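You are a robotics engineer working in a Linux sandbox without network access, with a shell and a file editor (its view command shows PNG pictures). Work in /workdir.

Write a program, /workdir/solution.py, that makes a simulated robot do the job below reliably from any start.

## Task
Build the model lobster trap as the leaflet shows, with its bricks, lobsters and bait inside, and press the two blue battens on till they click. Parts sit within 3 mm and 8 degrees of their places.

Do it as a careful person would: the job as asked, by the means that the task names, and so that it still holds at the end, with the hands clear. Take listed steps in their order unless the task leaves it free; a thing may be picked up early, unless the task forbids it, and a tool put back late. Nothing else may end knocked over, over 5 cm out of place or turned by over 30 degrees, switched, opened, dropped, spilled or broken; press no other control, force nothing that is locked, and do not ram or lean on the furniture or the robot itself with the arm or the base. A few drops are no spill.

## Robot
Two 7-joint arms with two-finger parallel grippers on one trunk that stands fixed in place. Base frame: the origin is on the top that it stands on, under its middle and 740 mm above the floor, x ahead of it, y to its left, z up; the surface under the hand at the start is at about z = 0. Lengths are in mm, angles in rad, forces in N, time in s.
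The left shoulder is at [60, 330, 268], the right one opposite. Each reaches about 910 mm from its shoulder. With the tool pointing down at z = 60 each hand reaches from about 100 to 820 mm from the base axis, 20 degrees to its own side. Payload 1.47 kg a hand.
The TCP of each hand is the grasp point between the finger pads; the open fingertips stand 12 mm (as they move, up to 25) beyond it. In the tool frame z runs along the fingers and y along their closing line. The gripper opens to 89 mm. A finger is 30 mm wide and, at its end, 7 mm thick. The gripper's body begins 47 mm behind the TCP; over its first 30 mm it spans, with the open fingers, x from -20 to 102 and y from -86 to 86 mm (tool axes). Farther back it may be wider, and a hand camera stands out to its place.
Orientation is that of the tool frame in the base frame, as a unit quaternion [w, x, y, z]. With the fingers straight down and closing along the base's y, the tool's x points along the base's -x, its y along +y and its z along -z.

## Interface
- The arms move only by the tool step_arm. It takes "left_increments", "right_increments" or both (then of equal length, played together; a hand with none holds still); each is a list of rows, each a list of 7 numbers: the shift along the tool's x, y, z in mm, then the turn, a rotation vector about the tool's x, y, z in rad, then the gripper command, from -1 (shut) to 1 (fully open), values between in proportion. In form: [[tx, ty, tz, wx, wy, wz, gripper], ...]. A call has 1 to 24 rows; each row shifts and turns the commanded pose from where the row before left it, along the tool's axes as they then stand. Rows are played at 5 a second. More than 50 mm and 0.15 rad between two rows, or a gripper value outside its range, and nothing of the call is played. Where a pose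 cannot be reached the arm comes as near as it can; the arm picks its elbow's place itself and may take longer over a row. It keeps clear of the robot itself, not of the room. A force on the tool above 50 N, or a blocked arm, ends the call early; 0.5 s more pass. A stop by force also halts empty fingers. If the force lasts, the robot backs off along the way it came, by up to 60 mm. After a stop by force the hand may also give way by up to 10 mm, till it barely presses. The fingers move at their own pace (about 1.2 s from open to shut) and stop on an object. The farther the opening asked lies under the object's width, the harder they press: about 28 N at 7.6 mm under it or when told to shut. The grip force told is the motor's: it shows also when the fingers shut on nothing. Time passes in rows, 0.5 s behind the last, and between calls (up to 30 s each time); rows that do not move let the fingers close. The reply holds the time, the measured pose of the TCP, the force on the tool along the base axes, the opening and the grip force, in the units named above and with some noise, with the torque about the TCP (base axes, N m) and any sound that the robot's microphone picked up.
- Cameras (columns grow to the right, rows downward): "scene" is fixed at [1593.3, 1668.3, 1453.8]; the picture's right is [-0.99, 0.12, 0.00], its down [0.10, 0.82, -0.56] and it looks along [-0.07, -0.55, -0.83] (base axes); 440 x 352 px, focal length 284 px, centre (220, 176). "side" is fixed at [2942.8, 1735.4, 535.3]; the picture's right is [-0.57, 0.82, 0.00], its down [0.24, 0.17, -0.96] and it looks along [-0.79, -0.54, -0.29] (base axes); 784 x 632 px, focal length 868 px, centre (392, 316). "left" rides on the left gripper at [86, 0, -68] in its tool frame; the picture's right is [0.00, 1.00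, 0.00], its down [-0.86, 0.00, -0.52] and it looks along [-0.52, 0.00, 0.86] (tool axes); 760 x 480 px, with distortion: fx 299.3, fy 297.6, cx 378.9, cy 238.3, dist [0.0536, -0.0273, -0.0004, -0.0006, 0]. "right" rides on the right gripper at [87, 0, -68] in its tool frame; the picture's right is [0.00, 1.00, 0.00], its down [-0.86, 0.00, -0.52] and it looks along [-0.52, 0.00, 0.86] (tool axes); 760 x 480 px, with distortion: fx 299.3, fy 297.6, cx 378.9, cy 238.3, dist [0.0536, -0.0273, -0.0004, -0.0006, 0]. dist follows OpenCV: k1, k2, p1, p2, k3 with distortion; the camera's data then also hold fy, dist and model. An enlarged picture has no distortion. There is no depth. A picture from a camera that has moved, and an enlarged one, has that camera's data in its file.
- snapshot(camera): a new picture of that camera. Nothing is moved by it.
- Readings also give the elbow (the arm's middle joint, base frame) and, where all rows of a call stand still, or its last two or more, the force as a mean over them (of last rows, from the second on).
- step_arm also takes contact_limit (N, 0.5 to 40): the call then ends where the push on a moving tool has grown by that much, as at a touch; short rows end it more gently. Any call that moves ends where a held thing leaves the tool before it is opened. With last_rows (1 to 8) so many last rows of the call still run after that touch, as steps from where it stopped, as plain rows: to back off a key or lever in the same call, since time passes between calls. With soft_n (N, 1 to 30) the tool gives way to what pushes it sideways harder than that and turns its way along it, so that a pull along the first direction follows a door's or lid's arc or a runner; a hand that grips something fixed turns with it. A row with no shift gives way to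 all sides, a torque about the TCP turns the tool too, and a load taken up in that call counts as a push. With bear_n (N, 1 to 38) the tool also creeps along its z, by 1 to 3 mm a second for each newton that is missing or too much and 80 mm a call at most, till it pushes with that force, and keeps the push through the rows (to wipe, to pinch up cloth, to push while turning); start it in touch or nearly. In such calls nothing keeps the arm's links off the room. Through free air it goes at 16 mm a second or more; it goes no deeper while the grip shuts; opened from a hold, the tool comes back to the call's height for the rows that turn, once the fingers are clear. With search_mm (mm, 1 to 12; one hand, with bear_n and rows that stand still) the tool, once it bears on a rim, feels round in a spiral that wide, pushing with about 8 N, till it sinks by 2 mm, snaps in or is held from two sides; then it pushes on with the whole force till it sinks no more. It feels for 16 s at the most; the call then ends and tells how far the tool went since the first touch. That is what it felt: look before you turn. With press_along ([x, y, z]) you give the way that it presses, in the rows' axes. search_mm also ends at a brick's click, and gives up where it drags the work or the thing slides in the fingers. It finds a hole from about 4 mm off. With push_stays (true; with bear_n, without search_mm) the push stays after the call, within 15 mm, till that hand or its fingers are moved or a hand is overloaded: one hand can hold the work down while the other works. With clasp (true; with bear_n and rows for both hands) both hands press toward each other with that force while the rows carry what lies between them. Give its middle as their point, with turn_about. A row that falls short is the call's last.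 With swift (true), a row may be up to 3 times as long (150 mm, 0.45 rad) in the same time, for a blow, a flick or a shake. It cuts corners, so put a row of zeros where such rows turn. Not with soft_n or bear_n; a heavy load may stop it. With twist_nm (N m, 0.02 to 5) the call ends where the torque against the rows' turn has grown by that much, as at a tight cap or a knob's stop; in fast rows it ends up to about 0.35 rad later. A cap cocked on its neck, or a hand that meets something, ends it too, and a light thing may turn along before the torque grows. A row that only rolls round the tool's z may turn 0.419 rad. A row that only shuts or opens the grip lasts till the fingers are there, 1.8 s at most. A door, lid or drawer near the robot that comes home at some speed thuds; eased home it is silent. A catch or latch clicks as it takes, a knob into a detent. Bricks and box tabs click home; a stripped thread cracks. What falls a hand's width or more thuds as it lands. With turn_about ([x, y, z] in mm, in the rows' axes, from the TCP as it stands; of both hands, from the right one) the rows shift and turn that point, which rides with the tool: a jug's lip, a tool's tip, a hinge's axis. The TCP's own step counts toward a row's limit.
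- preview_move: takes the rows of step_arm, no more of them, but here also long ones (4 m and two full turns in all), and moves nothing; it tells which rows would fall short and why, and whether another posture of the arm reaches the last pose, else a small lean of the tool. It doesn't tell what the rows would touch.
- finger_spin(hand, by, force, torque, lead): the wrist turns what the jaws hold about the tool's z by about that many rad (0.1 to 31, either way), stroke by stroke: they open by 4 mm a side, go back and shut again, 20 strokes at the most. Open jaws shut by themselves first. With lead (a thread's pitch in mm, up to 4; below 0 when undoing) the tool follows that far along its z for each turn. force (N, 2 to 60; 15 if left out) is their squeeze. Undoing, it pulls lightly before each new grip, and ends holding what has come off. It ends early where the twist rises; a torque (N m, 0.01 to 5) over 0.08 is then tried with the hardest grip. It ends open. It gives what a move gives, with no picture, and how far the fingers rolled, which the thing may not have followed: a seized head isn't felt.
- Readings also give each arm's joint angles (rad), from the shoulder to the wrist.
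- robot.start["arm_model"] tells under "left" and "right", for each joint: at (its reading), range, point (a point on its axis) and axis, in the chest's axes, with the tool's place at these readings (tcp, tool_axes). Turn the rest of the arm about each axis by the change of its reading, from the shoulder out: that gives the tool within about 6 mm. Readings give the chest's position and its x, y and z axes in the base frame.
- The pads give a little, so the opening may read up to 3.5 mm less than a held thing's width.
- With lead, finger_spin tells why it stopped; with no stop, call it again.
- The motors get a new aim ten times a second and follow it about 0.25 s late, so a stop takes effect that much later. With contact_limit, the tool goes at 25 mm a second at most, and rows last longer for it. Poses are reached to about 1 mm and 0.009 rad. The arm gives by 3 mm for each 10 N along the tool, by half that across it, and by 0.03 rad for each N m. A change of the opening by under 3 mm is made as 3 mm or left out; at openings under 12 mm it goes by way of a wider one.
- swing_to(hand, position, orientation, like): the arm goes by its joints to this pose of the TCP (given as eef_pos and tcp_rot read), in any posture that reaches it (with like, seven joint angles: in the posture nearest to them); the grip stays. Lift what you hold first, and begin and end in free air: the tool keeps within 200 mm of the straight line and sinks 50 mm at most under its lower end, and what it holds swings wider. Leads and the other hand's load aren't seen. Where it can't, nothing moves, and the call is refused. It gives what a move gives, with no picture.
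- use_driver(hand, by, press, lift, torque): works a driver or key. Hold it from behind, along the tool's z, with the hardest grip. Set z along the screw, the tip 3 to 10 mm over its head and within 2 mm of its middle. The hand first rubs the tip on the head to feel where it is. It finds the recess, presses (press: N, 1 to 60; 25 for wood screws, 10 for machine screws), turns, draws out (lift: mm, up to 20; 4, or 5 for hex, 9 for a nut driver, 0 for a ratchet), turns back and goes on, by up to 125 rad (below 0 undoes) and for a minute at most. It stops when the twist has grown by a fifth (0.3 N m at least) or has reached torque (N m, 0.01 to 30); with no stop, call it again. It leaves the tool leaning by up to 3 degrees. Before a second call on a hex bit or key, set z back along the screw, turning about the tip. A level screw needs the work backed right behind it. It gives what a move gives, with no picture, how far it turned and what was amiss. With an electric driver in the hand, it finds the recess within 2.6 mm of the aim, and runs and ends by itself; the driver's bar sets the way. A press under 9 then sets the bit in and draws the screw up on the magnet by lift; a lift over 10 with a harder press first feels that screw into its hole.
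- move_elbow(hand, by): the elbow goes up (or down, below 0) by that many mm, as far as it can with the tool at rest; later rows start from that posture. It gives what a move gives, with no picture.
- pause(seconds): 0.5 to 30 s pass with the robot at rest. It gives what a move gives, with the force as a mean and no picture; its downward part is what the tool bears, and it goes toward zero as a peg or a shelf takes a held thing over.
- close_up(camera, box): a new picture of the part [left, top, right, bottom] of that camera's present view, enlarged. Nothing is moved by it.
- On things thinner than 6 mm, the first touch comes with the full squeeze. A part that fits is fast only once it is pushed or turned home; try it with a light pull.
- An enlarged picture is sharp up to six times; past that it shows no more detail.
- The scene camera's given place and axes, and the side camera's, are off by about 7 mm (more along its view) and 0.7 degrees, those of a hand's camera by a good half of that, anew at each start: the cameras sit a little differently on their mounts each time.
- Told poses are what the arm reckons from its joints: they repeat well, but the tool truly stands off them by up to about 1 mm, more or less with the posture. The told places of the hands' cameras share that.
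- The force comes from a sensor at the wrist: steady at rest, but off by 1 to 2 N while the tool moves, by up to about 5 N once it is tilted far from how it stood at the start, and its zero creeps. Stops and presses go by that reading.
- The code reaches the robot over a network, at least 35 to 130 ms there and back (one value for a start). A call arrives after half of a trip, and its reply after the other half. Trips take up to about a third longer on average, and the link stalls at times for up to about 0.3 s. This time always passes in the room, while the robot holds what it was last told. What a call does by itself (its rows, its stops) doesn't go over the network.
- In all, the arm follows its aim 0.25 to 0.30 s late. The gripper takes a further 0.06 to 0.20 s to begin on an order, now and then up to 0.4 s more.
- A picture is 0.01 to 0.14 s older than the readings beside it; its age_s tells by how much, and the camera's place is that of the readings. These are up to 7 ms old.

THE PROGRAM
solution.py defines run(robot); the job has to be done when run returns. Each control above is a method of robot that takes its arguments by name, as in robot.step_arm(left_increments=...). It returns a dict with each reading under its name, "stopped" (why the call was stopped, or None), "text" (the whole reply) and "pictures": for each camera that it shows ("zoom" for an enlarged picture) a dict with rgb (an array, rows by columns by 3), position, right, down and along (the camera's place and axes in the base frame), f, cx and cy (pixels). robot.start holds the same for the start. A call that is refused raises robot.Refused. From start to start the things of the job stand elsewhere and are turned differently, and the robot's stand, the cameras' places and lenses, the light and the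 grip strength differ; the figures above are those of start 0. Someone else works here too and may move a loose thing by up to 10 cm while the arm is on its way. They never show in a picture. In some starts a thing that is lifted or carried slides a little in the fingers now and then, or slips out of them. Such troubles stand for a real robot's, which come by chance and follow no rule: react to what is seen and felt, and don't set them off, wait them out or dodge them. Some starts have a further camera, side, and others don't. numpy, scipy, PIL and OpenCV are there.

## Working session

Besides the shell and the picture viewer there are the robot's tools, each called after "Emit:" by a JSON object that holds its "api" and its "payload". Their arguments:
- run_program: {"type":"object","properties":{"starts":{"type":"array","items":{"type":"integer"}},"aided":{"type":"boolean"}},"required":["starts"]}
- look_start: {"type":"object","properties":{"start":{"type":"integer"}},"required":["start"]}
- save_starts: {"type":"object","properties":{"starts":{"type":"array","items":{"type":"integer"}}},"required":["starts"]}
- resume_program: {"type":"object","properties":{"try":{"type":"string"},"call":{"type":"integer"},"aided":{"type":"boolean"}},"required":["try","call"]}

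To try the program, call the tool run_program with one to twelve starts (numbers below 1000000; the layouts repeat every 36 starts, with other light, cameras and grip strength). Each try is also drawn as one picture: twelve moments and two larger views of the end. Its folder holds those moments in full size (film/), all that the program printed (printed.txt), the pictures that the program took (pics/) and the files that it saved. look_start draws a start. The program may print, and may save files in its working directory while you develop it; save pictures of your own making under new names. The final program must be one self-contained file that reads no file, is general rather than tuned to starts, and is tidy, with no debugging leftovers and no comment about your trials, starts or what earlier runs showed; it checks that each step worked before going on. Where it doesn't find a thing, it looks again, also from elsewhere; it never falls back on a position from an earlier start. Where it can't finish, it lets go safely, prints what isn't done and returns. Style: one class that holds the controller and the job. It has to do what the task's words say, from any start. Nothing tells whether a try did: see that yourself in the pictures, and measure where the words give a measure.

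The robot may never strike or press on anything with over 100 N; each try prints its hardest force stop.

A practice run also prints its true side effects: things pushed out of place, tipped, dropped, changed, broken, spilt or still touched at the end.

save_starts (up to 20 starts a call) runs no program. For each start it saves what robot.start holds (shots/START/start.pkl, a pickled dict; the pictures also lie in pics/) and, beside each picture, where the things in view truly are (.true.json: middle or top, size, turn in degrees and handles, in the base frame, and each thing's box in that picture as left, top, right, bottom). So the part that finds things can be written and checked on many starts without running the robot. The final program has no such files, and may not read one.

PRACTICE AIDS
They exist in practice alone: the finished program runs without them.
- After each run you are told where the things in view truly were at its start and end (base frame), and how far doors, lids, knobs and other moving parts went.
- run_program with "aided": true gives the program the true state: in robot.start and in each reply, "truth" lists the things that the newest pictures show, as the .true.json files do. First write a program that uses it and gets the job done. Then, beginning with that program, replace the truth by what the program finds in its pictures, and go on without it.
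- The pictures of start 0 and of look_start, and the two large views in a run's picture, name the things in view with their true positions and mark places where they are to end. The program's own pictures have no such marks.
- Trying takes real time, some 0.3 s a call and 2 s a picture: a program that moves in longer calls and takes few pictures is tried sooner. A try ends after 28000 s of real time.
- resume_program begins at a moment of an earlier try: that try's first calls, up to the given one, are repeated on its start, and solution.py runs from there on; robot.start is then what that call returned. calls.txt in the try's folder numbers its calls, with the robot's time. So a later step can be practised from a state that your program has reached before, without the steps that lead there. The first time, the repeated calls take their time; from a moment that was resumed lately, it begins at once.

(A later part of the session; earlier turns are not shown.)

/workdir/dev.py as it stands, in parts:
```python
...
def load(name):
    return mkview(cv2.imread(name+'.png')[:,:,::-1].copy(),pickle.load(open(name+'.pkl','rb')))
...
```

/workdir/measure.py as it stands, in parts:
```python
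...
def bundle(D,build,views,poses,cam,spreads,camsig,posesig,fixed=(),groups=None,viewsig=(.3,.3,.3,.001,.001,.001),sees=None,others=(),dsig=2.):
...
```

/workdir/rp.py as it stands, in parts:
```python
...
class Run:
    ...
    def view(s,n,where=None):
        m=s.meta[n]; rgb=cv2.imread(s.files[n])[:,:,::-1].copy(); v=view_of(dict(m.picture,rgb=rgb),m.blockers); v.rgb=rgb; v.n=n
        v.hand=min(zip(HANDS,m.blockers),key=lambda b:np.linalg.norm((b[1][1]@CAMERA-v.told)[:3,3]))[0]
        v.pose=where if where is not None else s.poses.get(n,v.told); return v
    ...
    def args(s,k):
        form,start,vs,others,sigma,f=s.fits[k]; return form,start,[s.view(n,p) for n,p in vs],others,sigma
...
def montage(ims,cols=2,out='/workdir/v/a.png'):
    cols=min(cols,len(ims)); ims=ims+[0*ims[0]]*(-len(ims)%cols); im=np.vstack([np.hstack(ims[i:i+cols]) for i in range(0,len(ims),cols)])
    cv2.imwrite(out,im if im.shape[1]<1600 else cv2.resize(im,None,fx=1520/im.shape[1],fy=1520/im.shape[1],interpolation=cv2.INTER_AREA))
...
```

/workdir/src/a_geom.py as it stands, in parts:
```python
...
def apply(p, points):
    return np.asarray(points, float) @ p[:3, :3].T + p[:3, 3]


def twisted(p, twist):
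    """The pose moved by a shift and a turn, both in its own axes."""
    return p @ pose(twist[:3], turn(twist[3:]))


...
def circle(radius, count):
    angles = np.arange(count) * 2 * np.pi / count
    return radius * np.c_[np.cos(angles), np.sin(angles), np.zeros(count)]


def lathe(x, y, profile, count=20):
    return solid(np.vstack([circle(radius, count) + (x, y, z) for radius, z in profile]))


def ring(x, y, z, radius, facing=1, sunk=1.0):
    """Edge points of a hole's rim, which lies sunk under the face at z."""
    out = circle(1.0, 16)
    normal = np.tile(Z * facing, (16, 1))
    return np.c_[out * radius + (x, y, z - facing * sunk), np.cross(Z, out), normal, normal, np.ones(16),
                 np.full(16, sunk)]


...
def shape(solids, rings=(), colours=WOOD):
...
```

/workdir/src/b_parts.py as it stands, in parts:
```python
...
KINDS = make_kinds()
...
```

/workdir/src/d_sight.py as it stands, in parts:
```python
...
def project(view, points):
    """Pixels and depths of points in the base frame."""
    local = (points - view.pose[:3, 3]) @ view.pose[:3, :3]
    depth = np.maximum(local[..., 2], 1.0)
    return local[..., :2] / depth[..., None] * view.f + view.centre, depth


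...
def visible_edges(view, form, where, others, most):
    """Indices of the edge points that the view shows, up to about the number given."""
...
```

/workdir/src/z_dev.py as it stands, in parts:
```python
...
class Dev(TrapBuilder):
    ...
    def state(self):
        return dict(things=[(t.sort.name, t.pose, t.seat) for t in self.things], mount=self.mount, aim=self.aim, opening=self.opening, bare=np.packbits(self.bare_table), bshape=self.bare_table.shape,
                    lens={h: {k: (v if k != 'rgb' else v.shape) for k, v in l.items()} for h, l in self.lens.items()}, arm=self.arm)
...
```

```bash
cd /workdir; sed -n '8p;14p;20p' v/mon.txt; grep -v "> step\|> swin" runs/011_start0/log.txt | sed -n '5,34p' | cut -c1-190; grep -A200 STATE runs/011_start0/log.txt | head -64 | cut -c1-170
```

```text
21 43 1 53   park right
22 47 4 60   locate floor 1 [0, 1, 2, 3, 4, 5, 6, 7] 0.48/0.85[495.  72.  23.]
22 47 5 61   mount [ 5.26 -4.15 -4.66 -0.29  6.44  2.68] [-2.78  3.96  0.6  -1.22  5.75  8.36] [494.58  70.09  23.  ]
22 47 8 66   locate leaflet 1 [0, 1, 2, 3, 4, 5, 6, 7] 0.77/0.52[195.  29. 136.]
22 47 11 69   locate tray 2 [0, 1, 2, 3, 4, 5, 6, 7] 0.69/0.46[521. 364.   9.] 0.43/0.86[ 556. -231.    9.]
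22 47 11 69   inspect [494.58  70.09  23.  ] 160 2 
27 67 11 90   inspect [494.58  70.09  23.  ] 160 2 
27 67 11 90    park left False
33 83 13 111   mount [ 5.04 -4.07 -6.43  0.13  6.92  2.65] [-4.01  2.06 -1.34 -3.86  8.02  9.07] [494.48  69.15  23.  ]
33 83 13 111   inspect [520.71 364.25   9.03] 250
39 97 13 129   inspect [ 556.14 -230.86    8.98] 250
45 111 15 146   locate side panel 2 [12, 13, 14] 0.22/0.87[753. 506.  52.] 0.19/0.84[757. 350.  52.]
45 111 16 148   locate side panel 2 [15, 16, 17] 0.69/0.76[ 382. -232.   51.] 0.24/0.89[ 782. -271.   52.] 0.21/0.88[762. -63.  52.]
45 111 18 149   locate lath 4 [12, 13, 14] 0.36/0.91[768. 436.  30.] 0.27/0.92[767. 249.  30.] 0.23/0.80[738. 220.  30.]
45 111 19 152   locate lath 4 [15, 16, 17] 0.90/0.84[ 490. -232.   29.] 0.80/0.78[ 536. -232.   29.] 0.73/0.82[ 582. -232.   29.] 0.57/0.78[ 627. -232.   30.] 0.26/0.89[ 785. -313.   30.]
45 111 20 153   locate end frame 2 [12, 13, 14] 0.21/0.90[764. 463.  61.] 0.21/0.83[738. 229.  61.] 0.17/0.86[746. 522.  61.]
45 111 21 155   locate end frame 2 [15, 16, 17] 0.23/0.85[ 778. -309.   61.] 0.19/0.82[ 760. -400.   61.] 0.17/0.86[ 784. -252.   61.]
45 111 22 156   locate net frame 1 [12, 13, 14] 0.23/0.84[740. 524.  53.] 0.21/0.88[764. 465.  53.]
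45 111 23 157   locate net frame 1 [15, 16, 17] 0.21/0.85[ 781. -316.   53.] 0.22/0.81[ 742. -438.   53.]
45 111 25 160   locate batten 2 [12, 13, 14] 0.86/0.93[447. 420.  24.] 0.81/0.93[436. 465.  24.]
45 111 26 162   locate batten 2 [15, 16, 17] 0.21/0.41[ 691. -290.   28.] 0.33/0.00[ 371. -203.    8.] 0.13/0.23[ 393. -193.   23.]
45 111 29 166   locate buoy 1 [12, 13, 14] 0.84/0.94[586. 573.  15.]
45 111 31 169   locate buoy 1 [15, 16, 17] 
45 111 33 172   locate lobster 2 [12, 13, 14] 0.75/0.97[636. 399.  21.] 0.73/0.91[635. 289.  21.]
45 111 34 174   locate lobster 2 [15, 16, 17] 
45 111 36 177   locate brick 2 [12, 13, 14] 0.86/0.89[561. 355.  27.] 0.79/0.88[560. 270.  27.] 0.18/0.00[443. 159.  27.]
45 111 38 181   locate brick 2 [15, 16, 17] 0.17/0.01[391.  31.  32.] 0.16/0.01[537.  -7.  12.] 0.16/0.01[424.  48.   9.]
45 111 39 182   locate bead 1 [12, 13, 14] 0.74/0.88[566. 424.  32.]
45 111 39 182   locate bead 1 [15, 16, 17] 0.14/0.08[382.  14.  32.]
45 111 40 184   locate side panel 1 [12, 13, 14] 0.21/0.88[760. 420.  52.]
45 111 45 191  STATE 45 rss 308
45 111 45 191  fit_in bead [-57.5   0.    5. ]
45 111 46 192   plan ('left', np.float64(0.2), 24, 34, array([565.92, 424.25,  31.97]), 'tip', np.float64(9.0), array([ 0., -0., -1.]))
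45 111 46 192   watch right bead [550.2   54.97  33.  ] [550.2   54.97  33.92]
46 146 46 222    > step r 24  [ 506.2 -154.6  234.6] e [-17.2   6.9 -19.5] F [-0.4  0.2 -0.1] g 88.8 
47 149 46 225    > step r 9  [ 511.6 -166.3  210.2] e [ 0.4 -0.4  0.4] F [ 0.3  0.4 -0.1] g 88.8 
47 149 46 225   pick 
48 155 47 232    > step l 24  [541.2 386.  185.7] e [-33.4 -31.  -38.3] F [ 0.3 -0.2  0.1] g 34.4 
49 158 47 234    > step l 9  [565.3 423.8 147. ] e [-0.3 -0.7  0.4] F [ 0.2 -0.2 -0.1] g 34.4 
50 158 47 235    #0 bead [18] sh 0.80 ti 0.90 n 86 d [-1.1   0.28  0.01] deg [-0. -0. -0.]
51 161 47 239    > step l 14 8 [563.8 424.   82.1] e [-0.3 -1.1  0.3] F [-0.2 -0.2 -0.5] g 34.4 
52 162 47 240    > step l 2 10 [564.8 424.4  83.3] e [-0.1 -0.  -0.9] F [-0.1 -0.4 -0.3] g 34.4 
53 163 47 241    > step l 2 10 [564.8 424.1  82.4] e [-0.4 -0.1 -0. ] F [ 0.  -0.2  0.1] g 34.4 
54 163 47 242    #1 bead [19] sh 0.77 ti 0.91 n 88 d [-0.16  0.57 -0.02] deg [-0. -0. -0.]
55 165 47 243    > step l 2 8 [564.3 425.3  76. ] e [ 0.3 -0.3  0.4] F [ 0.2 -0.1 -0.3] g 34.4 
56 167 47 246    > step l 9 8 [564.4 425.3  46.3] e [ 0.2 -0.2  0.6] F [-0.3 -0.2 -0.3] g 34.4 
57 168 47 247    > step l 2 10 [564.4 425.3  47.2] e [ 0.2 -0.2 -0.3] F [ 0.2 -0.2 -0.3] g 34.4 
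58 169 47 248    > step l 2 10 [565.2 425.2  47.2] e [ 0.   0.6 -0.3] F [ 0.1 -0.4 -0.1] g 34.4 
59 171 47 253    > step l 1  [565.2 424.3  47.2] e [-0.9  0.4 -0.3] F [-0.2 -0.5  0.1] g 23.7 
60 172 47 259    > step l 1  [565.2 424.3  47.2] e [-0.9  0.4 -0.3] F [-0.3 -0.6  0.1] g 23.7 
61 173 47 263    > step l 5  [565.1 424.7  64.6] e [-0.5  0.4  0.3] F [ 0.  -0.3  0. ] g 23.7 
61 173 47 263   insert [-57.5   0.   33. ]
62 179 47 274    > step l 24  [554.8 154.  163.1] e [-97.1  20.    0.8] F [-0.1 -0.4 -0.1] g 22.4 
63 181 47 280    > step l 10  [550.6  54.1 162.7] e [ 0.7 -0.6  1.2] F [-0.1 -0.2  0.1] g 22.4 
65 181 47 282    #2 floor [21] sh 0.88 ti 0.80 n 1147 d [0.66 1.94 0.18] deg [ 0.23  0.01 -0.11]
65 181 47 282    #3 floor [20] sh 0.81 ti 0.87 n 1281 d [ 0.4  -1.82 -0.14] deg [-0.04 -0.02  0.11]
65 181 47 283    #4 bead [20, 21] sh 0.64 ti 0.95 n 114 d [-0.79 -4.1   1.15] deg [-5.17  1.24  0.05]
66 186 47 292    > step l 17 8 [552.2  57.6  81.7] e [ 0.2 -0.5  0.4] F [-0.2 -0.3  0. ] g 22.4 
67 187 47 294    > step l 2 10 [552.2  57.5  82. ] e [ 0.3 -0.5  0.1] F [-0.2 -0.3  0.2] g 22.4 
68 188 47 296    > step l 2 10 [551.3  57.7  81.8] e [0.3 0.4 0.3] F [-0.2 -0.2  0.2] g 22.4 
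70 188 47 298    #5 floor [22, 23] sh 0.82 ti 0.75 n 1464 d [-0.12 -0.53  0.19] deg [-0.07 -0.04 -0.03]
70 188 47 298    #6 bead [22, 23] sh 0.78 ti 0.94 n 92 d [-0.09 -0.55 -0.16] deg [-0.62  0.16  0.08]
71 190 47 300    > step l 3 8 [551.4  58.2  77.2] e [-0.4  0.4 -0.1] F [-0.4  0.   0.1] g 22.4 
72 191 47 302    > step l 2 10 [551.1  58.   77.2] e [-0.1  0.6 -0.2] F [-0.3  0.   0.1] g 22.4 
73 192 47 304    > step l 2 10 [552.1  57.9  76. ] e [-0.1 -0.4  1. ] F [-0.1  0.   0.2] g 22.4 
74 193 47 307    > step l 19 6 [552.4  57.4  75.6] e [ -4.5  -0.7 -43.3] F [-0.6  0.   0.6] g 22.4 stopped in row 3 (left hand): TOUCH
75 194 47 309    > step l 2  [552.1  57.3  81.5] e [ 0.1  0.3 -0.9] F [-0.1 -0.1  0. ] g 22.4 
76 195 47 311    > step l 1 8 [551.   57.3  81.9] e [0.7 0.6 0.6] F [-0.1 -0.1 -0.1] g 22.4 
77 196 47 313    > step l 2 10 [552.3  58.2  82.9] e [-0.6 -0.5 -0.3] F [ 0.  -0.3 -0.1] g 22.4 
78 197 47 316    > step l 2 10 [551.9  57.2  82.9] e [ 0.4 -0.3 -0.4] F [-0.2 -0.4  0.1] g 22.4 
80 197 48 318    #7 floor [24, 25] sh 0.84 ti 0.75 n 1448 d [ 0.09  0.12 -0.09] deg [-0.03  0.01  0.  ]
80 197 48 318    #8 bead [24, 25] sh 0.79 ti 0.93 n 84 d [-0.01 -0.21  0.07] deg [-0.3   0.13  0.09]
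81 199 48 321    > step l 3 8 [551.3  58.6  77.2] e [-0.5  0.6 -0.3] F [-0.3 -0.1  0.1] g 22.4 
82 200 48 324    > step l 2 10 [551.9  57.3  77.2] e [ 0.6 -0.3 -0.4] F [ 0.1 -0.2  0.5] g 22.4 
83 201 48 326    > step l 2 10 [552.   58.5  76.3] e [-0.5 -0.1  0.6] F [ 0.  -0.4  0.1] g 22.4 
84 202 48 329    > step l 18 6 [552.2  58.1  75.9] e [ -5.1  -0.4 -43.7] F [-0.2 -0.4  0.3] g 22.4 stopped in row 4 (left hand): TOUCH
85 204 48 331    > step l 2  [552.2  58.4  80.5] e [-0.2  0.1  0.4] F [ 0.1 -0.3 -0.1] g 22.4 
86 204 48 333    > step l 1 8 [551.2  58.5  82.4] e [-0.3  0.7  0. ] F [ 0.  -0.4 -0.1] g 22.4 
87 205 48 335    > step l 2 10 [552.1  57.6  82.5] e [ 0.3 -0.4 -0.2] F [-0.1 -0.4  0. ] g 22.4 
88 206 48 338    > step l 2 10 [551.1  58.3  82.1] e [-0.1  0.7  0.3] F [ 0.3 -0.2 -0.1] g 22.4 
90 206 48 340    #9 floor [26, 27] sh 0.85 ti 0.75 n 1441 d [-0.06 -0.01  0.02] deg [-0.02  0.01  0.01]
90 206 48 340    #10 bead [26, 27] sh 0.81 ti 0.93 n 72 d [-0.01  0.01  0.24] deg [-0.13  0.22  0.07]
91 208 48 342    > step l 3 8 [551.4  58.2  75.6] e [-0.   0.3  1.1] F [-0.1 -0.3  0. ] g 22.4 
92 209 48 344    > step l 2 10 [551.5  58.3  77.6] e [-0.4  0.2 -0.9] F [ 0.1 -0.4 -0.2] g 22.4 
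93 210 48 346    > step l 2 10 [552.5  58.1  76.2] e [-0.3 -0.8  0.5] F [-0.3 -0.1  0.1] g 22.4 
94 212 48 349    > step l 19 6 [552.4  57.9  75.7] e [ -5.1  -0.9 -43.7] F [-0.3 -0.2  0.6] g 22.4 stopped in row 3 (left hand): TOUCH
95 213 48 351    > step l 2  [552.4  58.1  80.6] e [-0.2  0.1  0.1] F [-0.1  0.1 -0.2] g 22.4 
96 214 48 353    > step l 1 8 [551.6  58.1  82.1] e [-0.1  0.1  0.1] F [-0.4  0.1 -0.1] g 22.4 
97 215 48 355    > step l 2 10 [551.5  58.2  82. ] e [-0.2  0.2  0.2] F [ 0.2 -0.2 -0.3] g 22.4 
98 216 48 358    > step l 2 10 [551.9  57.2  82.4] e [ 0.7 -0.4 -0.3] F [-0.1 -0.1 -0.2] g 22.4 
100 216 48 359    #11 floor [28, 29] sh 0.84 ti 0.75 n 1449 d [ 0.07 -0.07  0.  ] deg [-0.01 -0.01 -0.01]
100 216 48 359    #12 bead [28, 29] sh 0.74 ti 0.94 n 81 d [ 0.   -0.17 -0.16] deg [-0.06 -0.1   0.03]
101 217 48 362    > step l 3 8 [551.7  57.3  77. ] e [ 0.7 -0.1 -0.2] F [ 0.1 -0.2  0.4] g 22.4 
102 218 48 365    > step l 2 10 [551.9  58.4  77.1] e [-0.4 -0.  -0.2] F [-0.3 -0.3  0.1] g 22.4 
```

```bash
cd /workdir; python rp.py 011_start0 4 6
```

```text
(no output)
```

View /workdir/v/a.png

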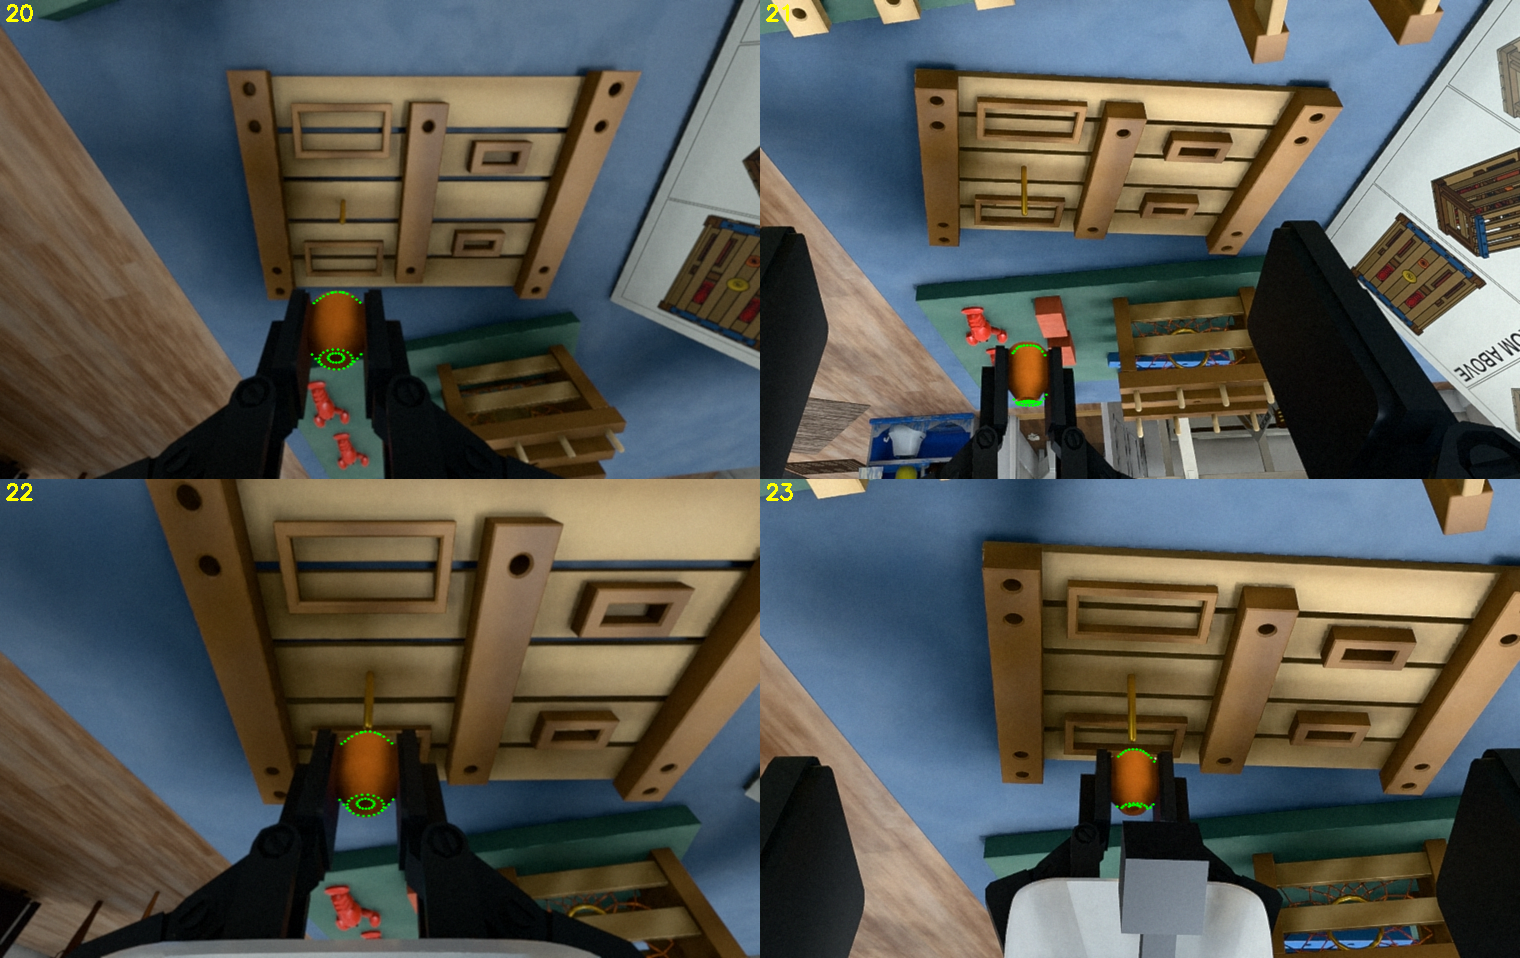

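```bash
cd /workdir; cat > t7.py <<'E'
from rp import *
R=Run('011_start0')
def crop(v,form,poses,k=5,others=()):
    c=project(v,apply(poses[0],form.middle))[0]; h=int(form.radius*v.f/project(v,apply(poses[0],form.middle))[1]*1.1); k=380/(2*h)
    M=np.array([[k,0,190-k*c[0]],[0,k,190-k*c[1]]]); im=cv2.warpAffine((255*(v.rgb[:,:,::-1]/255.)**.6).astype(np.uint8),M,(380,380),flags=cv2.INTER_CUBIC)
    for p,col in zip(poses,((0,255,0),(255,255,0),(255,0,255))):
        idx=visible_edges(v,form,p,list(others),5000)
        for q in project(v,apply(p,form.edges[idx,:3]))[0]: cv2.circle(im,tuple(int(16*x) for x in M@np.r_[q,1]),24,col,-1,cv2.LINE_AA,4)
    return im
if __name__=='__main__':
    ims=[]
    for k in (0,1,4,6):
        form,start,vs,others,sigma=R.args(k); f=R.fits[k][5]
        for v in vs: ims.append(crop(v,form,[f.pose,start]))
    montage(ims,3)
E
python t7.py
```

```text
(no output)
```

View /workdir/v/a.png

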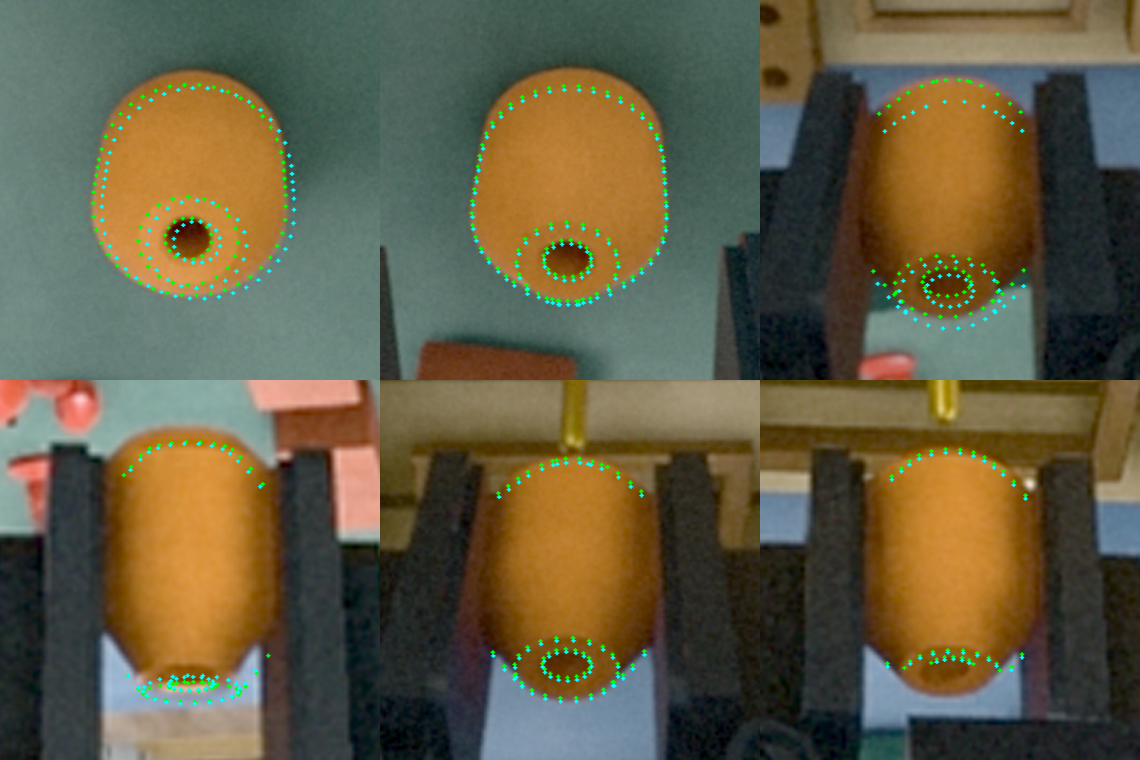

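```bash
cd /workdir; cat measure.py | head -50; python - <<'E'
import json,glob
for s in range(36):
    seen={}
    for f in glob.glob(f'/workdir/shots/{s}/pics/*.true.json'):
        for t in json.load(open(f))['things']:
            if t['name']=='bait bead': seen=t
    print(s,seen.get('tilt'),seen.get('centre',[0,0,0])[2],end=' | ')
E
```

```text
"generic fit of shape parameters (dev)"
from dev import *
from scipy.spatial import cKDTree
def bundle(D,build,views,poses,cam,spreads,camsig,posesig,fixed=(),groups=None,viewsig=(.3,.3,.3,.001,.001,.001),sees=None,others=(),dsig=2.):
    keys=[k for k in D if k not in fixed]; D={k:float(v) for k,v in D.items()}; D0=dict(D); nk=len(keys); npo=len(poses); P0=list(poses); cam0=cam.copy()
    groups=groups or list(range(len(views))); nv=max(groups)+1; vt=np.zeros((nv,6))
    for sp in spreads:
        form=build(Record(**D)); p0=form.edges[:,:3]; dP=np.zeros((nk,len(p0),3))
        for i,k in enumerate(keys):
            p1=build(Record(**{**D,k:D[k]+.002})).edges[:,:3]; d,j=cKDTree(p1).query(p0); dP[i]=np.where((d<.05)[:,None],(p1[j]-p0)/.002,0)
        n=nk+6*npo+6+6*nv; H=np.zeros((n,n)); b=np.zeros(n); fo=[]
        for vi,v in enumerate(views):
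            v.pose=twisted(v.told,cam+vt[groups[vi]])
            for i,W in enumerate(poses):
                if sees and i not in sees[vi]: continue
                idx=visible_edges(v,form,W,list(others)+([] if sees else [(form,w,0) for w in poses if w is not W]),1500)
                if not len(idx): continue
                e=edge_equations(v,form,W,idx,sp); J=np.zeros((len(idx),n))
                e.points=apply(W,form.edges[idx,:3]); e.across=e.slope[:,:3]@W[:3,:3].T; J[:,:nk]=(dP[:,idx]*e.slope[None,:,:3]).sum(2).T; J[:,nk+6*i:nk+6*i+6]=e.slope
                lc=apply(invert(v.pose),e.points); dc=e.across@v.pose[:3,:3]; Jc=-np.c_[dc,np.cross(lc,dc)]; o=nk+6*npo; J[:,o:o+6]=Jc
                J[:,o+6+6*groups[vi]:o+12+6*groups[vi]]=Jc
                H+=(J.T*e.weight)@J/8; b+=(J.T*e.weight)@e.miss/8; fo.append(e.found.mean())
        pri=np.r_[np.full(nk,dsig),np.resize(np.ravel(posesig),6*npo),camsig,np.tile(viewsig,nv)]
        cur=np.r_[[D0[k]-D[k] for k in keys],np.concatenate([twist_between(a,c) for a,c in zip(poses,P0)]),cam0-cam,-vt.ravel()]
        H+=np.diag(1/pri**2); x=np.linalg.solve(H,b+cur/pri**2)
        for i,k in enumerate(keys): D[k]+=x[i]
        poses=[twisted(W,x[nk+6*i:nk+6*i+6]) for i,W in enumerate(poses)]; cam=cam+x[nk+6*npo:nk+6*npo+6]; vt+=x[nk+6*npo+6:].reshape(nv,6)
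    sd=np.sqrt(np.diag(np.linalg.inv(H)))
    print('found',np.array(fo)); print(' '.join('%s=%.2f(%.2f)'%(k,D[k],sd[i]) for i,k in enumerate(keys)))
    for W in poses: print('pose',W[:3,3],np.degrees(Rotation.from_matrix(W[:3,:3]).as_euler('ZYX')))
    return D,poses,cam,build(Record(**D))
def back(view,px,z):
    d=view.pose[:3,:3]@np.r_[(np.array(px)-view.centre)/view.f,1]; return view.pose[:3,3]+d*(z-view.pose[2,3])/d[2]
def tri(pairs):
    A=np.zeros((3,3));b=np.zeros(3)
    for v,px in pairs:
        d=unit(v.pose[:3,:3]@np.r_[(np.array(px)-v.centre)/v.f,1]); M=np.eye(3)-np.outer(d,d); A+=M; b+=M@v.pose[:3,3]
    return np.linalg.solve(A,b)
0 0 32.0 | 1 0 32.0 | 2 0 32.0 | 3 0 32.0 | 4 0 32.0 | 5 0 32.0 | 6 0 32.0 | 7 0 32.0 | 8 0 32.0 | 9 0 32.0 | 10 0 32.0 | 11 0 32.0 | 12 0 32.0 | 13 0 32.0 | 14 0 32.0 | 15 0 32.0 | 16 0 32.0 | 17 0 32.0 | 18 0 32.0 | 19 0 32.0 | 20 0 32.0 | 21 0 32.0 | 22 0 32.0 | 23 0 32.0 | 24 0 32.0 | 25 0 32.0 | 26 0 32.0 | 27 0 32.0 | 28 0 32.0 | 29 0 32.0 | 30 0 32.0 | 31 0 32.0 | 32 0 32.0 | 33 0 32.0 | 34 0 32.0 | 35 0 32.0 | 
```

```bash
cd /workdir; cat > t8.py <<'E'
from t7 import *
exec(open('measure.py').read().replace('from dev import *',''))
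def build(D): return shape([lathe(0,0,[(D.r0,0),(D.ra,2.5),(D.r,D.z1),(D.r,D.z2),(D.r3,28)],24)],[ring(0,0,28,D.h,1,0.7)],("bead","brick"))
ims=[]
for run in('011_start0','011_start2','011_start4'):
    R=Run(run); b=R.state(); ks=[k for k,f in enumerate(R.fits) if f[0].colours[0]=='bead'][:4]
    vs=[R.view(n) for n in(12,13,14)]
    for v in vs: v.pose=twisted(v.told,b.mount[v.hand])
    vs+=R.args(ks[0])[2]+R.args(ks[1])[2]+R.args(ks[2])[2]+R.args(ks[3])[2]
    for v in vs: v.told=v.pose
    P=[R.fits[ks[1]][5].pose,R.fits[ks[2]][1],R.fits[ks[3]][5].pose]; P=[p if p[2,2]>0 else p@KINDS['bead'].flips[1] for p in P]
    D,P,cam,form=bundle(dict(r0=8.7,ra=10.8,r=12,z1=5,z2=19,r3=6.5,h=3),build,vs,P,np.zeros(6),(2,2,1.5,1.5,1,1,.7,.5,.4,.4),[.01]*3+[1e-5]*3,[[1,1,.1,.001,.001,.001]]+[[3,3,3,.05,.05,.001]]*2,sees=[[0]]*5+[[1]]*2+[[2]]*2,viewsig=(.5,.5,.5,.001,.001,.001))
    ims+=[crop(vs[i],form,[P[j]]) for i,j in((4,0),(6,1),(7,2),(8,2))]
montage(ims,4)
E
python t8.py
```

```text
found [0.78 0.83 0.9  0.94 0.91 0.94 0.73 0.82 0.74]
r0=7.55(0.97) ra=10.80(2.00) r=12.12(0.17) z1=4.13(0.49) z2=19.74(0.67) r3=6.09(0.19) h=2.68(0.17)
pose [565.06 424.68  17.95] [-0.   -0.01 -0.01]
pose [551.05  53.78 132.28] [75.78  0.85  0.15]
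pose [551.03  55.3   53.23] [75.81 -0.45  0.2 ]
found [0.81 0.85 0.82 0.91 0.96 0.94 0.96 0.88 0.95]
r0=8.27(1.01) ra=10.62(0.88) r=12.15(0.16) z1=4.06(0.50) z2=19.62(0.54) r3=6.03(0.15) h=2.70(0.15)
pose [557.44 330.59  17.91] [-0.    0.    0.01]
pose [481.01 -97.92 134.61] [ 1.26  0.04 -0.39]
pose [478.43 -97.04  53.91] [ 0.14  0.29 -0.53]
found [0.84 0.87 0.87 0.9  0.97 0.97 0.71 0.88 0.85]
r0=8.04(1.22) ra=10.78(0.96) r=12.11(0.16) z1=4.09(0.67) z2=19.73(0.64) r3=6.08(0.17) h=2.71(0.16)
pose [560.51 414.35  17.9 ] [0.   0.01 0.  ]
pose [515.33  18.54 135.12] [ 4.58  0.7  -0.26]
pose [516.48  19.28  54.04] [ 5.19 -0.05 -0.05]
```

View /workdir/v/a.png

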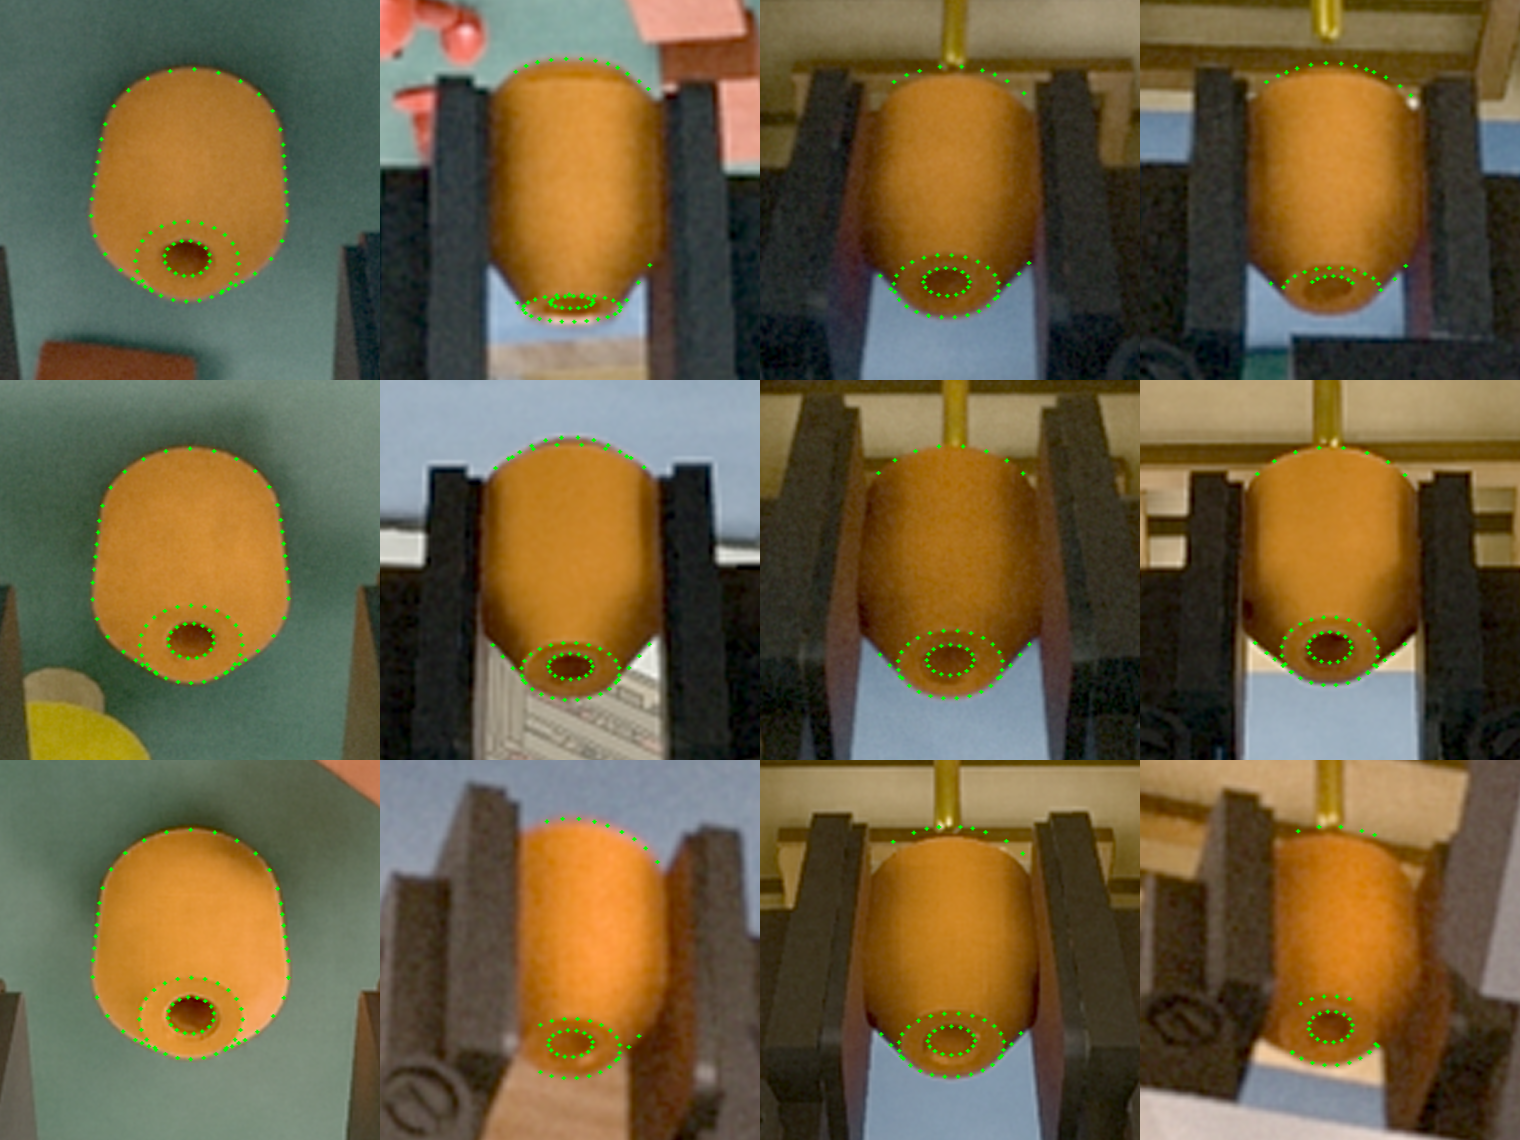

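```bash
cd /workdir; grep -A300 STATE runs/011_start2/log.txt | grep -v " 2 10 " | sed -n '22,100p' | cut -c1-150; grep "locate\|mount" runs/011_start2/log.txt runs/011_start4/log.txt | cut -d' ' -f6- | grep -v "^ *locate [a-z ]* [0-9] \[1[25], .*\] \(0\.[012]\|$\)" | cut -c1-170
```

```text
67 179 59 297    #5 floor [22, 23] sh 0.85 ti 0.69 n 1424 d [-0.06  0.03 -0.13] deg [ 0.   -0.01 -0.01]
67 179 59 298    #6 bead [22, 23] sh 0.68 ti 0.74 n 121 d [ 0.07 -0.37 -0.23] deg [-0.35 -0.04 -0.5 ]
68 181 59 300    > step l 3 8 [472.5 -96.5  77.8] e [-0.2  0.1  0.2] F [ 0.4  0.5 -0.1] g 23.2 
71 187 59 312    > step l 18 6 [471.9 -97.5  34.8] e [ 0.4 -0.9 -1.9] F [-0.3  1.1  3. ] g 23.2 
71 187 59 312    release left
72 188 59 314     > step l 1  [472.  -97.3  33.6] e [ 0.3 -0.7 -0.7] F [ 0.3  0.2 -0.1] g 29.1 
73 189 59 315     > step l 1  [472.  -97.3  33.7] e [ 0.3 -0.7 -0.8] F [ 0.4  0.3 -0.1] g 29.1 
74 191 59 316     > step l 4  [471.6 -97.1  57.6] e [ 0.7 -0.5 -0.6] F [ 0.3  0.2 -0.7] g 29.1 
75 192 59 318     > step l 6  [472.  -96.4 159.9] e [ 0.3  0.2 -0.1] F [ 0.7  0.2 -0.3] g 29.1 
75 192 59 318   confirm left  [-57.5   0.   33. ]
77 192 59 320    #7 floor [25] sh 0.87 ti 0.74 n 1204 d [ 0.45 -1.27  0.09] deg [-0.02 -0.03 -0.03]
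77 192 59 320    #8 floor [24] sh 0.81 ti 0.80 n 1224 d [-0.49  1.27 -0.04] deg [-0.03 -0.04  0.04]
77 192 59 320    #9 bead [24, 25] sh 0.68 ti 0.92 n 153 d [-0.28 -0.66  0.32] deg [ 0.45 -0.94  0.14]
77 192 59 320  STATE 77 rss 309
77 192 59 320  fit_in lobster [ 56. -36.  15.]
77 192 60 320   plan ('left', np.float64(0.19), 21, 31, array([631.61, 181.29,  20.75]), 'tip', np.float64(16.5), array([ 0., -0., -1.]))
77 192 60 320   watch right lobster [512.68  17.45  15.  ] [512.8    9.45  41.48]
77 192 60 320    park left False
78 198 60 326     > step l 21  [380.4 519.7 380.3] e [ 0.3 -0.4 -0.3] F [ 0.2  0.2 -0.1] g 29.1 
79 204 60 332    > step r 24  [393.7 -51.7 188.5] e [-41.9 -24.4  -0.4] F [-0.6  0.  -0.6] g 88.8 
80 206 60 334    > step r 7  [348.  -42.6 174.5] e [ 0.3 -0.2  0.5] F [-0.2 -0.1 -0.3] g 88.8 
80 206 60 334   pick 
81 211 60 340    > step l 24  [620.7 188.7 168.5] e [ 14.9 -11.3  -8.8] F [0.2 0.  0.3] g 32.0 
82 213 60 342    > step l 4  [631.5 173.3 158.2] e [0.1 0.3 1.5] F [ 0.4 -0.1 -0.1] g 32.0 
83 213 60 343    #10 lobster [26] sh 0.74 ti 0.98 n 248 d [-0.06  0.65  0.01] deg [-0.03  0.   -0.19]
84 217 60 347    > step l 19 8 [631.  172.9  67.3] e [-1. -0.  2.] F [ 0.2  0.1 -0.1] g 32.0 
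87 219 60 350    #11 lobster [27] sh 0.72 ti 0.93 n 256 d [0.38 0.11 0.03] deg [-0.04  0.    0.02]
88 220 60 351    > step l 2 8 [632.2 174.4  63. ] e [0.5 0.7 0.3] F [ 0.4  0.3 -0.1] g 32.0 
89 222 60 354    > step l 6 8 [631.7 174.1  44.3] e [0.1 0.2 0.1] F [ 0.   0.  -0.5] g 32.0 
90 224 60 359    > step l 1  [631.7 174.1  44.3] e [0.1 0.2 0.1] F [ 0.2  0.2 -0.1] g 18.8 
91 224 60 363    > step l 1  [631.7 174.1  44.3] e [0.1 0.2 0.1] F [ 0.2  0.1 -0.3] g 18.8 
92 226 60 367    > step l 5  [632.3 174.   63. ] e [ 0.1  0.8 -0.6] F [ 0.4  0.4 -0.2] g 18.8 
92 226 60 367   insert [ 56. -36.  15.]
93 229 60 373    > step l 14  [512.4  10.1 171. ] e [ 0.7 -0.4 -0.5] F [ 0.   0.2 -0.1] g 18.8 
95 229 61 376    #12 floor [29] sh 0.93 ti 0.80 n 1148 d [ 0.39 -0.75  0.29] deg [-0.05 -0.03 -0.05]
95 229 61 376    #13 floor [28] sh 0.85 ti 0.90 n 886 d [-0.52  0.58 -0.1 ] deg [ 0.   -0.04  0.02]
95 229 61 376    #14 lobster [28, 29] sh 0.69 ti 0.84 n 351 d [ 0.05  0.06 -0.25] deg [-0.65 -0.25 -0.12]
96 235 61 386    > step l 23 8 [512.4   9.8  58.9] e [ 0.9 -0.3 -0.1] F [ 0.1  0.3 -0.2] g 18.8 
99 236 61 390    #15 floor [30, 31] sh 0.86 ti 0.76 n 1147 d [-0.06  0.05 -0.05] deg [-0.04 -0.03 -0.02]
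99 236 61 390    #16 lobster [30, 31] sh 0.71 ti 0.75 n 338 d [ 0.01 -0.56 -0.23] deg [-0.29 -0.1   0.08]
100 238 61 392    > step l 3 8 [512.4   9.1  52.7] e [-0.3 -0.3  0.8] F [ 0.5  0.5 -0.1] g 18.8 
103 241 61 399    > step l 6 6 [512.4   9.7  42.3] e [ 0.3 -0.3 -1.8] F [-0.9  1.   4. ] g 18.8 
103 241 61 399    release left
104 243 61 402     > step l 1  [512.2   9.9  42.2] e [ 0.5 -0.5 -1.7] F [ 0.4  0.  -0.1] g 25.6 
105 244 61 402     > step l 1  [512.3   9.8  42.3] e [ 0.4 -0.4 -1.8] F [ 0.5  0.  -0.2] g 25.6 
106 245 61 404     > step l 4  [512.6   9.4  64.8] e [-0.  -0.1 -0.3] F [0.1 0.5 0. ] g 25.6 
107 247 61 406     > step l 5  [512.7  10.3 160.1] e [ 0.9 -0.   0. ] F [ 0.5  0.6 -0.4] g 25.6 
107 247 61 406   confirm left  [ 56. -36.  15.]
109 247 61 407    #17 floor [33] sh 0.91 ti 0.74 n 1093 d [ 0.57 -0.61  0.21] deg [-0.08 -0.05 -0.02]
109 247 61 407    #18 floor [32] sh 0.85 ti 0.84 n 1009 d [-0.53  0.74 -0.02] deg [ 0.   -0.03  0.05]
109 247 61 407    #19 lobster [32, 33] sh 0.66 ti 0.95 n 473 d [-0.3  -0.07  0.62] deg [-0.75 -0.64 -0.14]
109 247 61 407  STATE 109 rss 309
109 247 61 407  fit_in lobster [56. 36. 15.]
109 247 61 407   plan ('left', np.float64(0.19), 21, 31, array([638.12, 291.17,  20.66]), 'tip', np.float64(17.5), array([ 0., -0., -1.]))
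109 247 61 407   watch right lobster [440.63  16.26  15.  ] [440.76   8.26  42.48]
109 247 61 408    park left False
110 252 61 412     > step l 19  [381.4 521.9 378.3] e [-0.3  2.3  1.7] F [ 0.3  0.1 -0.2] g 25.6 
111 257 61 418    > step r 24  [550.4 -43.7 174.9] e [-48.9  18.9  16.2] F [-0.3  0.1 -0.1] g 88.8 
112 260 61 420    > step r 9  [604.9 -44.1 174.1] e [0.2 0.6 1. ] F [-0.5 -0.1 -0.3] g 88.8 
112 260 61 420   pick 
113 263 62 424    > step l 15  [638.  283.9 157.6] e [0.8 0.3 2.3] F [0.3 0.3 0.2] g 30.8 
114 263 62 425    #20 lobster [34] sh 0.74 ti 0.98 n 248 d [0.25 0.65 0.02] deg [-0.03  0.   -0.11]
115 268 62 429    > step l 19 8 [637.2 283.5  67. ] e [-0.3 -0.7  2.2] F [0.3 0.7 0.1] g 30.8 
118 270 62 432    #21 lobster [35] sh 0.68 ti 0.89 n 256 d [-0.1  -0.09  0.05] deg [-0.04  0.    0.05]
119 271 62 433    > step l 2 8 [637.5 283.7  63.7] e [ 0.  -0.3 -0.5] F [ 0.4  0.4 -0.1] g 30.8 
120 273 62 435    > step l 6 8 [637.4 283.7  45. ] e [ 0.  -0.4  0.4] F [0.7 0.2 0.1] g 30.8 
121 274 62 439    > step l 1  [637.4 283.7  45.2] e [ 0.  -0.4  0.2] F [0.8 0.2 0.1] g 18.8 
122 275 62 443    > step l 1  [637.4 283.7  45.2] e [ 0.  -0.4  0.2] F [0.7 0.2 0.3] g 18.8 
123 277 62 447    > step l 5  [637.6 284.5  63.5] e [ 0.8 -0.2 -0.1] F [ 0.6  0.4 -0.5] g 18.8 
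123 277 62 447   insert [56. 36. 15.]
124 281 62 455    > step l 18  [441.1   8.  170.8] e [-0.3  0.3  0.7] F [ 0.4  0.  -0.1] g 18.8 
126 281 62 457    #22 floor [37] sh 0.91 ti 0.74 n 1104 d [ 0.46 -1.15 -0.1 ] deg [-0.02  0.01 -0.09]
126 281 62 457    #23 floor [36] sh 0.82 ti 0.74 n 799 d [-0.47  1.03  0.48] deg [-0.02 -0.01  0.09]
126 281 62 457    #24 lobster [36, 37] sh 0.68 ti 0.83 n 358 d [-0.07  0.12 -0.34] deg [-0.84  0.05 -0.11]
127 287 62 467    > step l 23 8 [441.4   8.4  60.3] e [ 0.7  0.6 -0.2] F [0.4 0.5 0. ] g 18.8 
131 289 62 472    #25 floor [38, 39] sh 0.87 ti 0.70 n 1074 d [ 0.1   0.15 -0.21] deg [-0.03 -0.04  0.04]
131 289 62 472    #26 lobster [38, 39] sh 0.67 ti 0.76 n 337 d [ 0.15 -0.58 -0.02] deg [ 0.1   0.02 -0.38]
132 290 62 475    > step l 3 8 [441.4   8.2  54.2] e [-0.2  0.6  0.1] F [ 0.6  0.2 -0.2] g 18.8 
135 294 62 482    > step l 6 6 [441.2   8.5  43.1] e [ 0.1  0.4 -1.8] F [-0.4  1.2  3.4] g 18.8 
 locate floor 1 [0, 1, 2, 3, 4, 5, 6, 7] 0.55/0.90[480. -36.  23.]
 mount [ 1.07 -2.14 -0.13  3.2   3.48  0.74] [-2.82  0.03  1.2  -2.78 -3.12 -1.05] [477.53 -40.1   23.  ]
 locate leaflet 1 [0, 1, 2, 3, 4, 5, 6, 7] 0.87/0.52[183. -42. 136.]
 locate tray 2 [0, 1, 2, 3, 4, 5, 6, 7] 0.76/0.65[521. 262.   9.] 0.74/0.46[ 526. -353.    9.]
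 mount [ 0.58 -1.94 -0.1   3.54  4.37  0.75] [-2.62 -0.37  1.42 -3.45 -3.47 -1.06] [477.65 -39.97  23.  ]
 locate lath 4 [12, 13, 14] 0.48/0.91[738. 327.  30.] 0.36/0.92[757. 434.  30.] 0.30/0.77[736. 140.  30.]
 locate lath 4 [15, 16, 17] 0.83/0.90[ 492. -354.   29.] 0.77/0.88[ 630. -354.   29.] 0.77/0.88[ 538. -354.   29.] 0.75/0.89[ 584. -354.   29.] 0.45/0.74[ 378. -356.   30
 locate batten 2 [12, 13, 14] 0.82/0.79[442. 368.  23.] 0.80/0.77[439. 318.  23.]
 locate lobster 2 [12, 13, 14] 0.81/0.98[638. 291.  21.] 0.77/0.88[632. 181.  21.]
 locate bead 1 [12, 13, 14] 0.68/0.84[557. 331.  32.]
 locate buoy 1 [0, 1, 2, 3, 4, 5, 6, 7] 0.30/0.58[579. 377.  35.]
 locate buoy 1 [0, 1, 2, 3, 4, 5, 6, 7] 0.30/0.58[579. 377.  35.]
 locate floor 1 [0, 1, 2, 3, 4, 5, 6, 7] 0.55/0.79[512.  79.  23.]
 mount [-0.4   2.21 -1.4  -6.03  4.01  2.42] [-1.25 -1.97  4.   -2.72  1.78 -3.08] [511.04  76.84  23.  ]
 locate leaflet 1 [0, 1, 2, 3, 4, 5, 6, 7] 0.83/0.44[194. -23. 135.] 0.18/0.59[232. -16. 135.]
 locate tray 2 [0, 1, 2, 3, 4, 5, 6, 7] 0.76/0.49[519. 365.   9.] 0.36/0.84[ 576. -251.    9.]
 locate tray 1 [0, 1, 2, 3, 4, 5, 6, 7] 0.36/0.84[ 576. -251.    9.]
 mount [-0.43  1.16 -2.23 -7.73  4.14  3.04] [-1.4  -1.83  5.12 -2.48  2.03 -2.99] [511.07  76.26  23.  ]
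 locate lath 4 [15, 16, 17] 0.93/0.90[ 506. -252.   30.] 0.85/0.92[ 552. -252.   29.] 0.80/0.91[ 598. -252.   29.] 0.74/0.92[ 644. -252.   29.] 0.36/0.78[ 442. -243.   30
 locate net frame 1 [12, 13, 14] 0.39/0.91[737. 290.  53.] 0.38/0.92[737. 471.  53.]
 locate net frame 1 [15, 16, 17] 0.33/0.77[ 393. -248.   53.] 0.31/0.64[ 398. -279.   53.]
 locate batten 2 [12, 13, 14] 0.84/0.95[493. 481.  23.] 0.86/0.81[434. 416.  24.]
 locate buoy 1 [12, 13, 14] 0.87/0.92[618. 575.  15.]
 locate lobster 2 [12, 13, 14] 0.83/0.98[634. 401.  21.] 0.79/0.97[634. 291.  21.]
 locate bead 1 [12, 13, 14] 0.72/0.89[560. 415.  32.]
```

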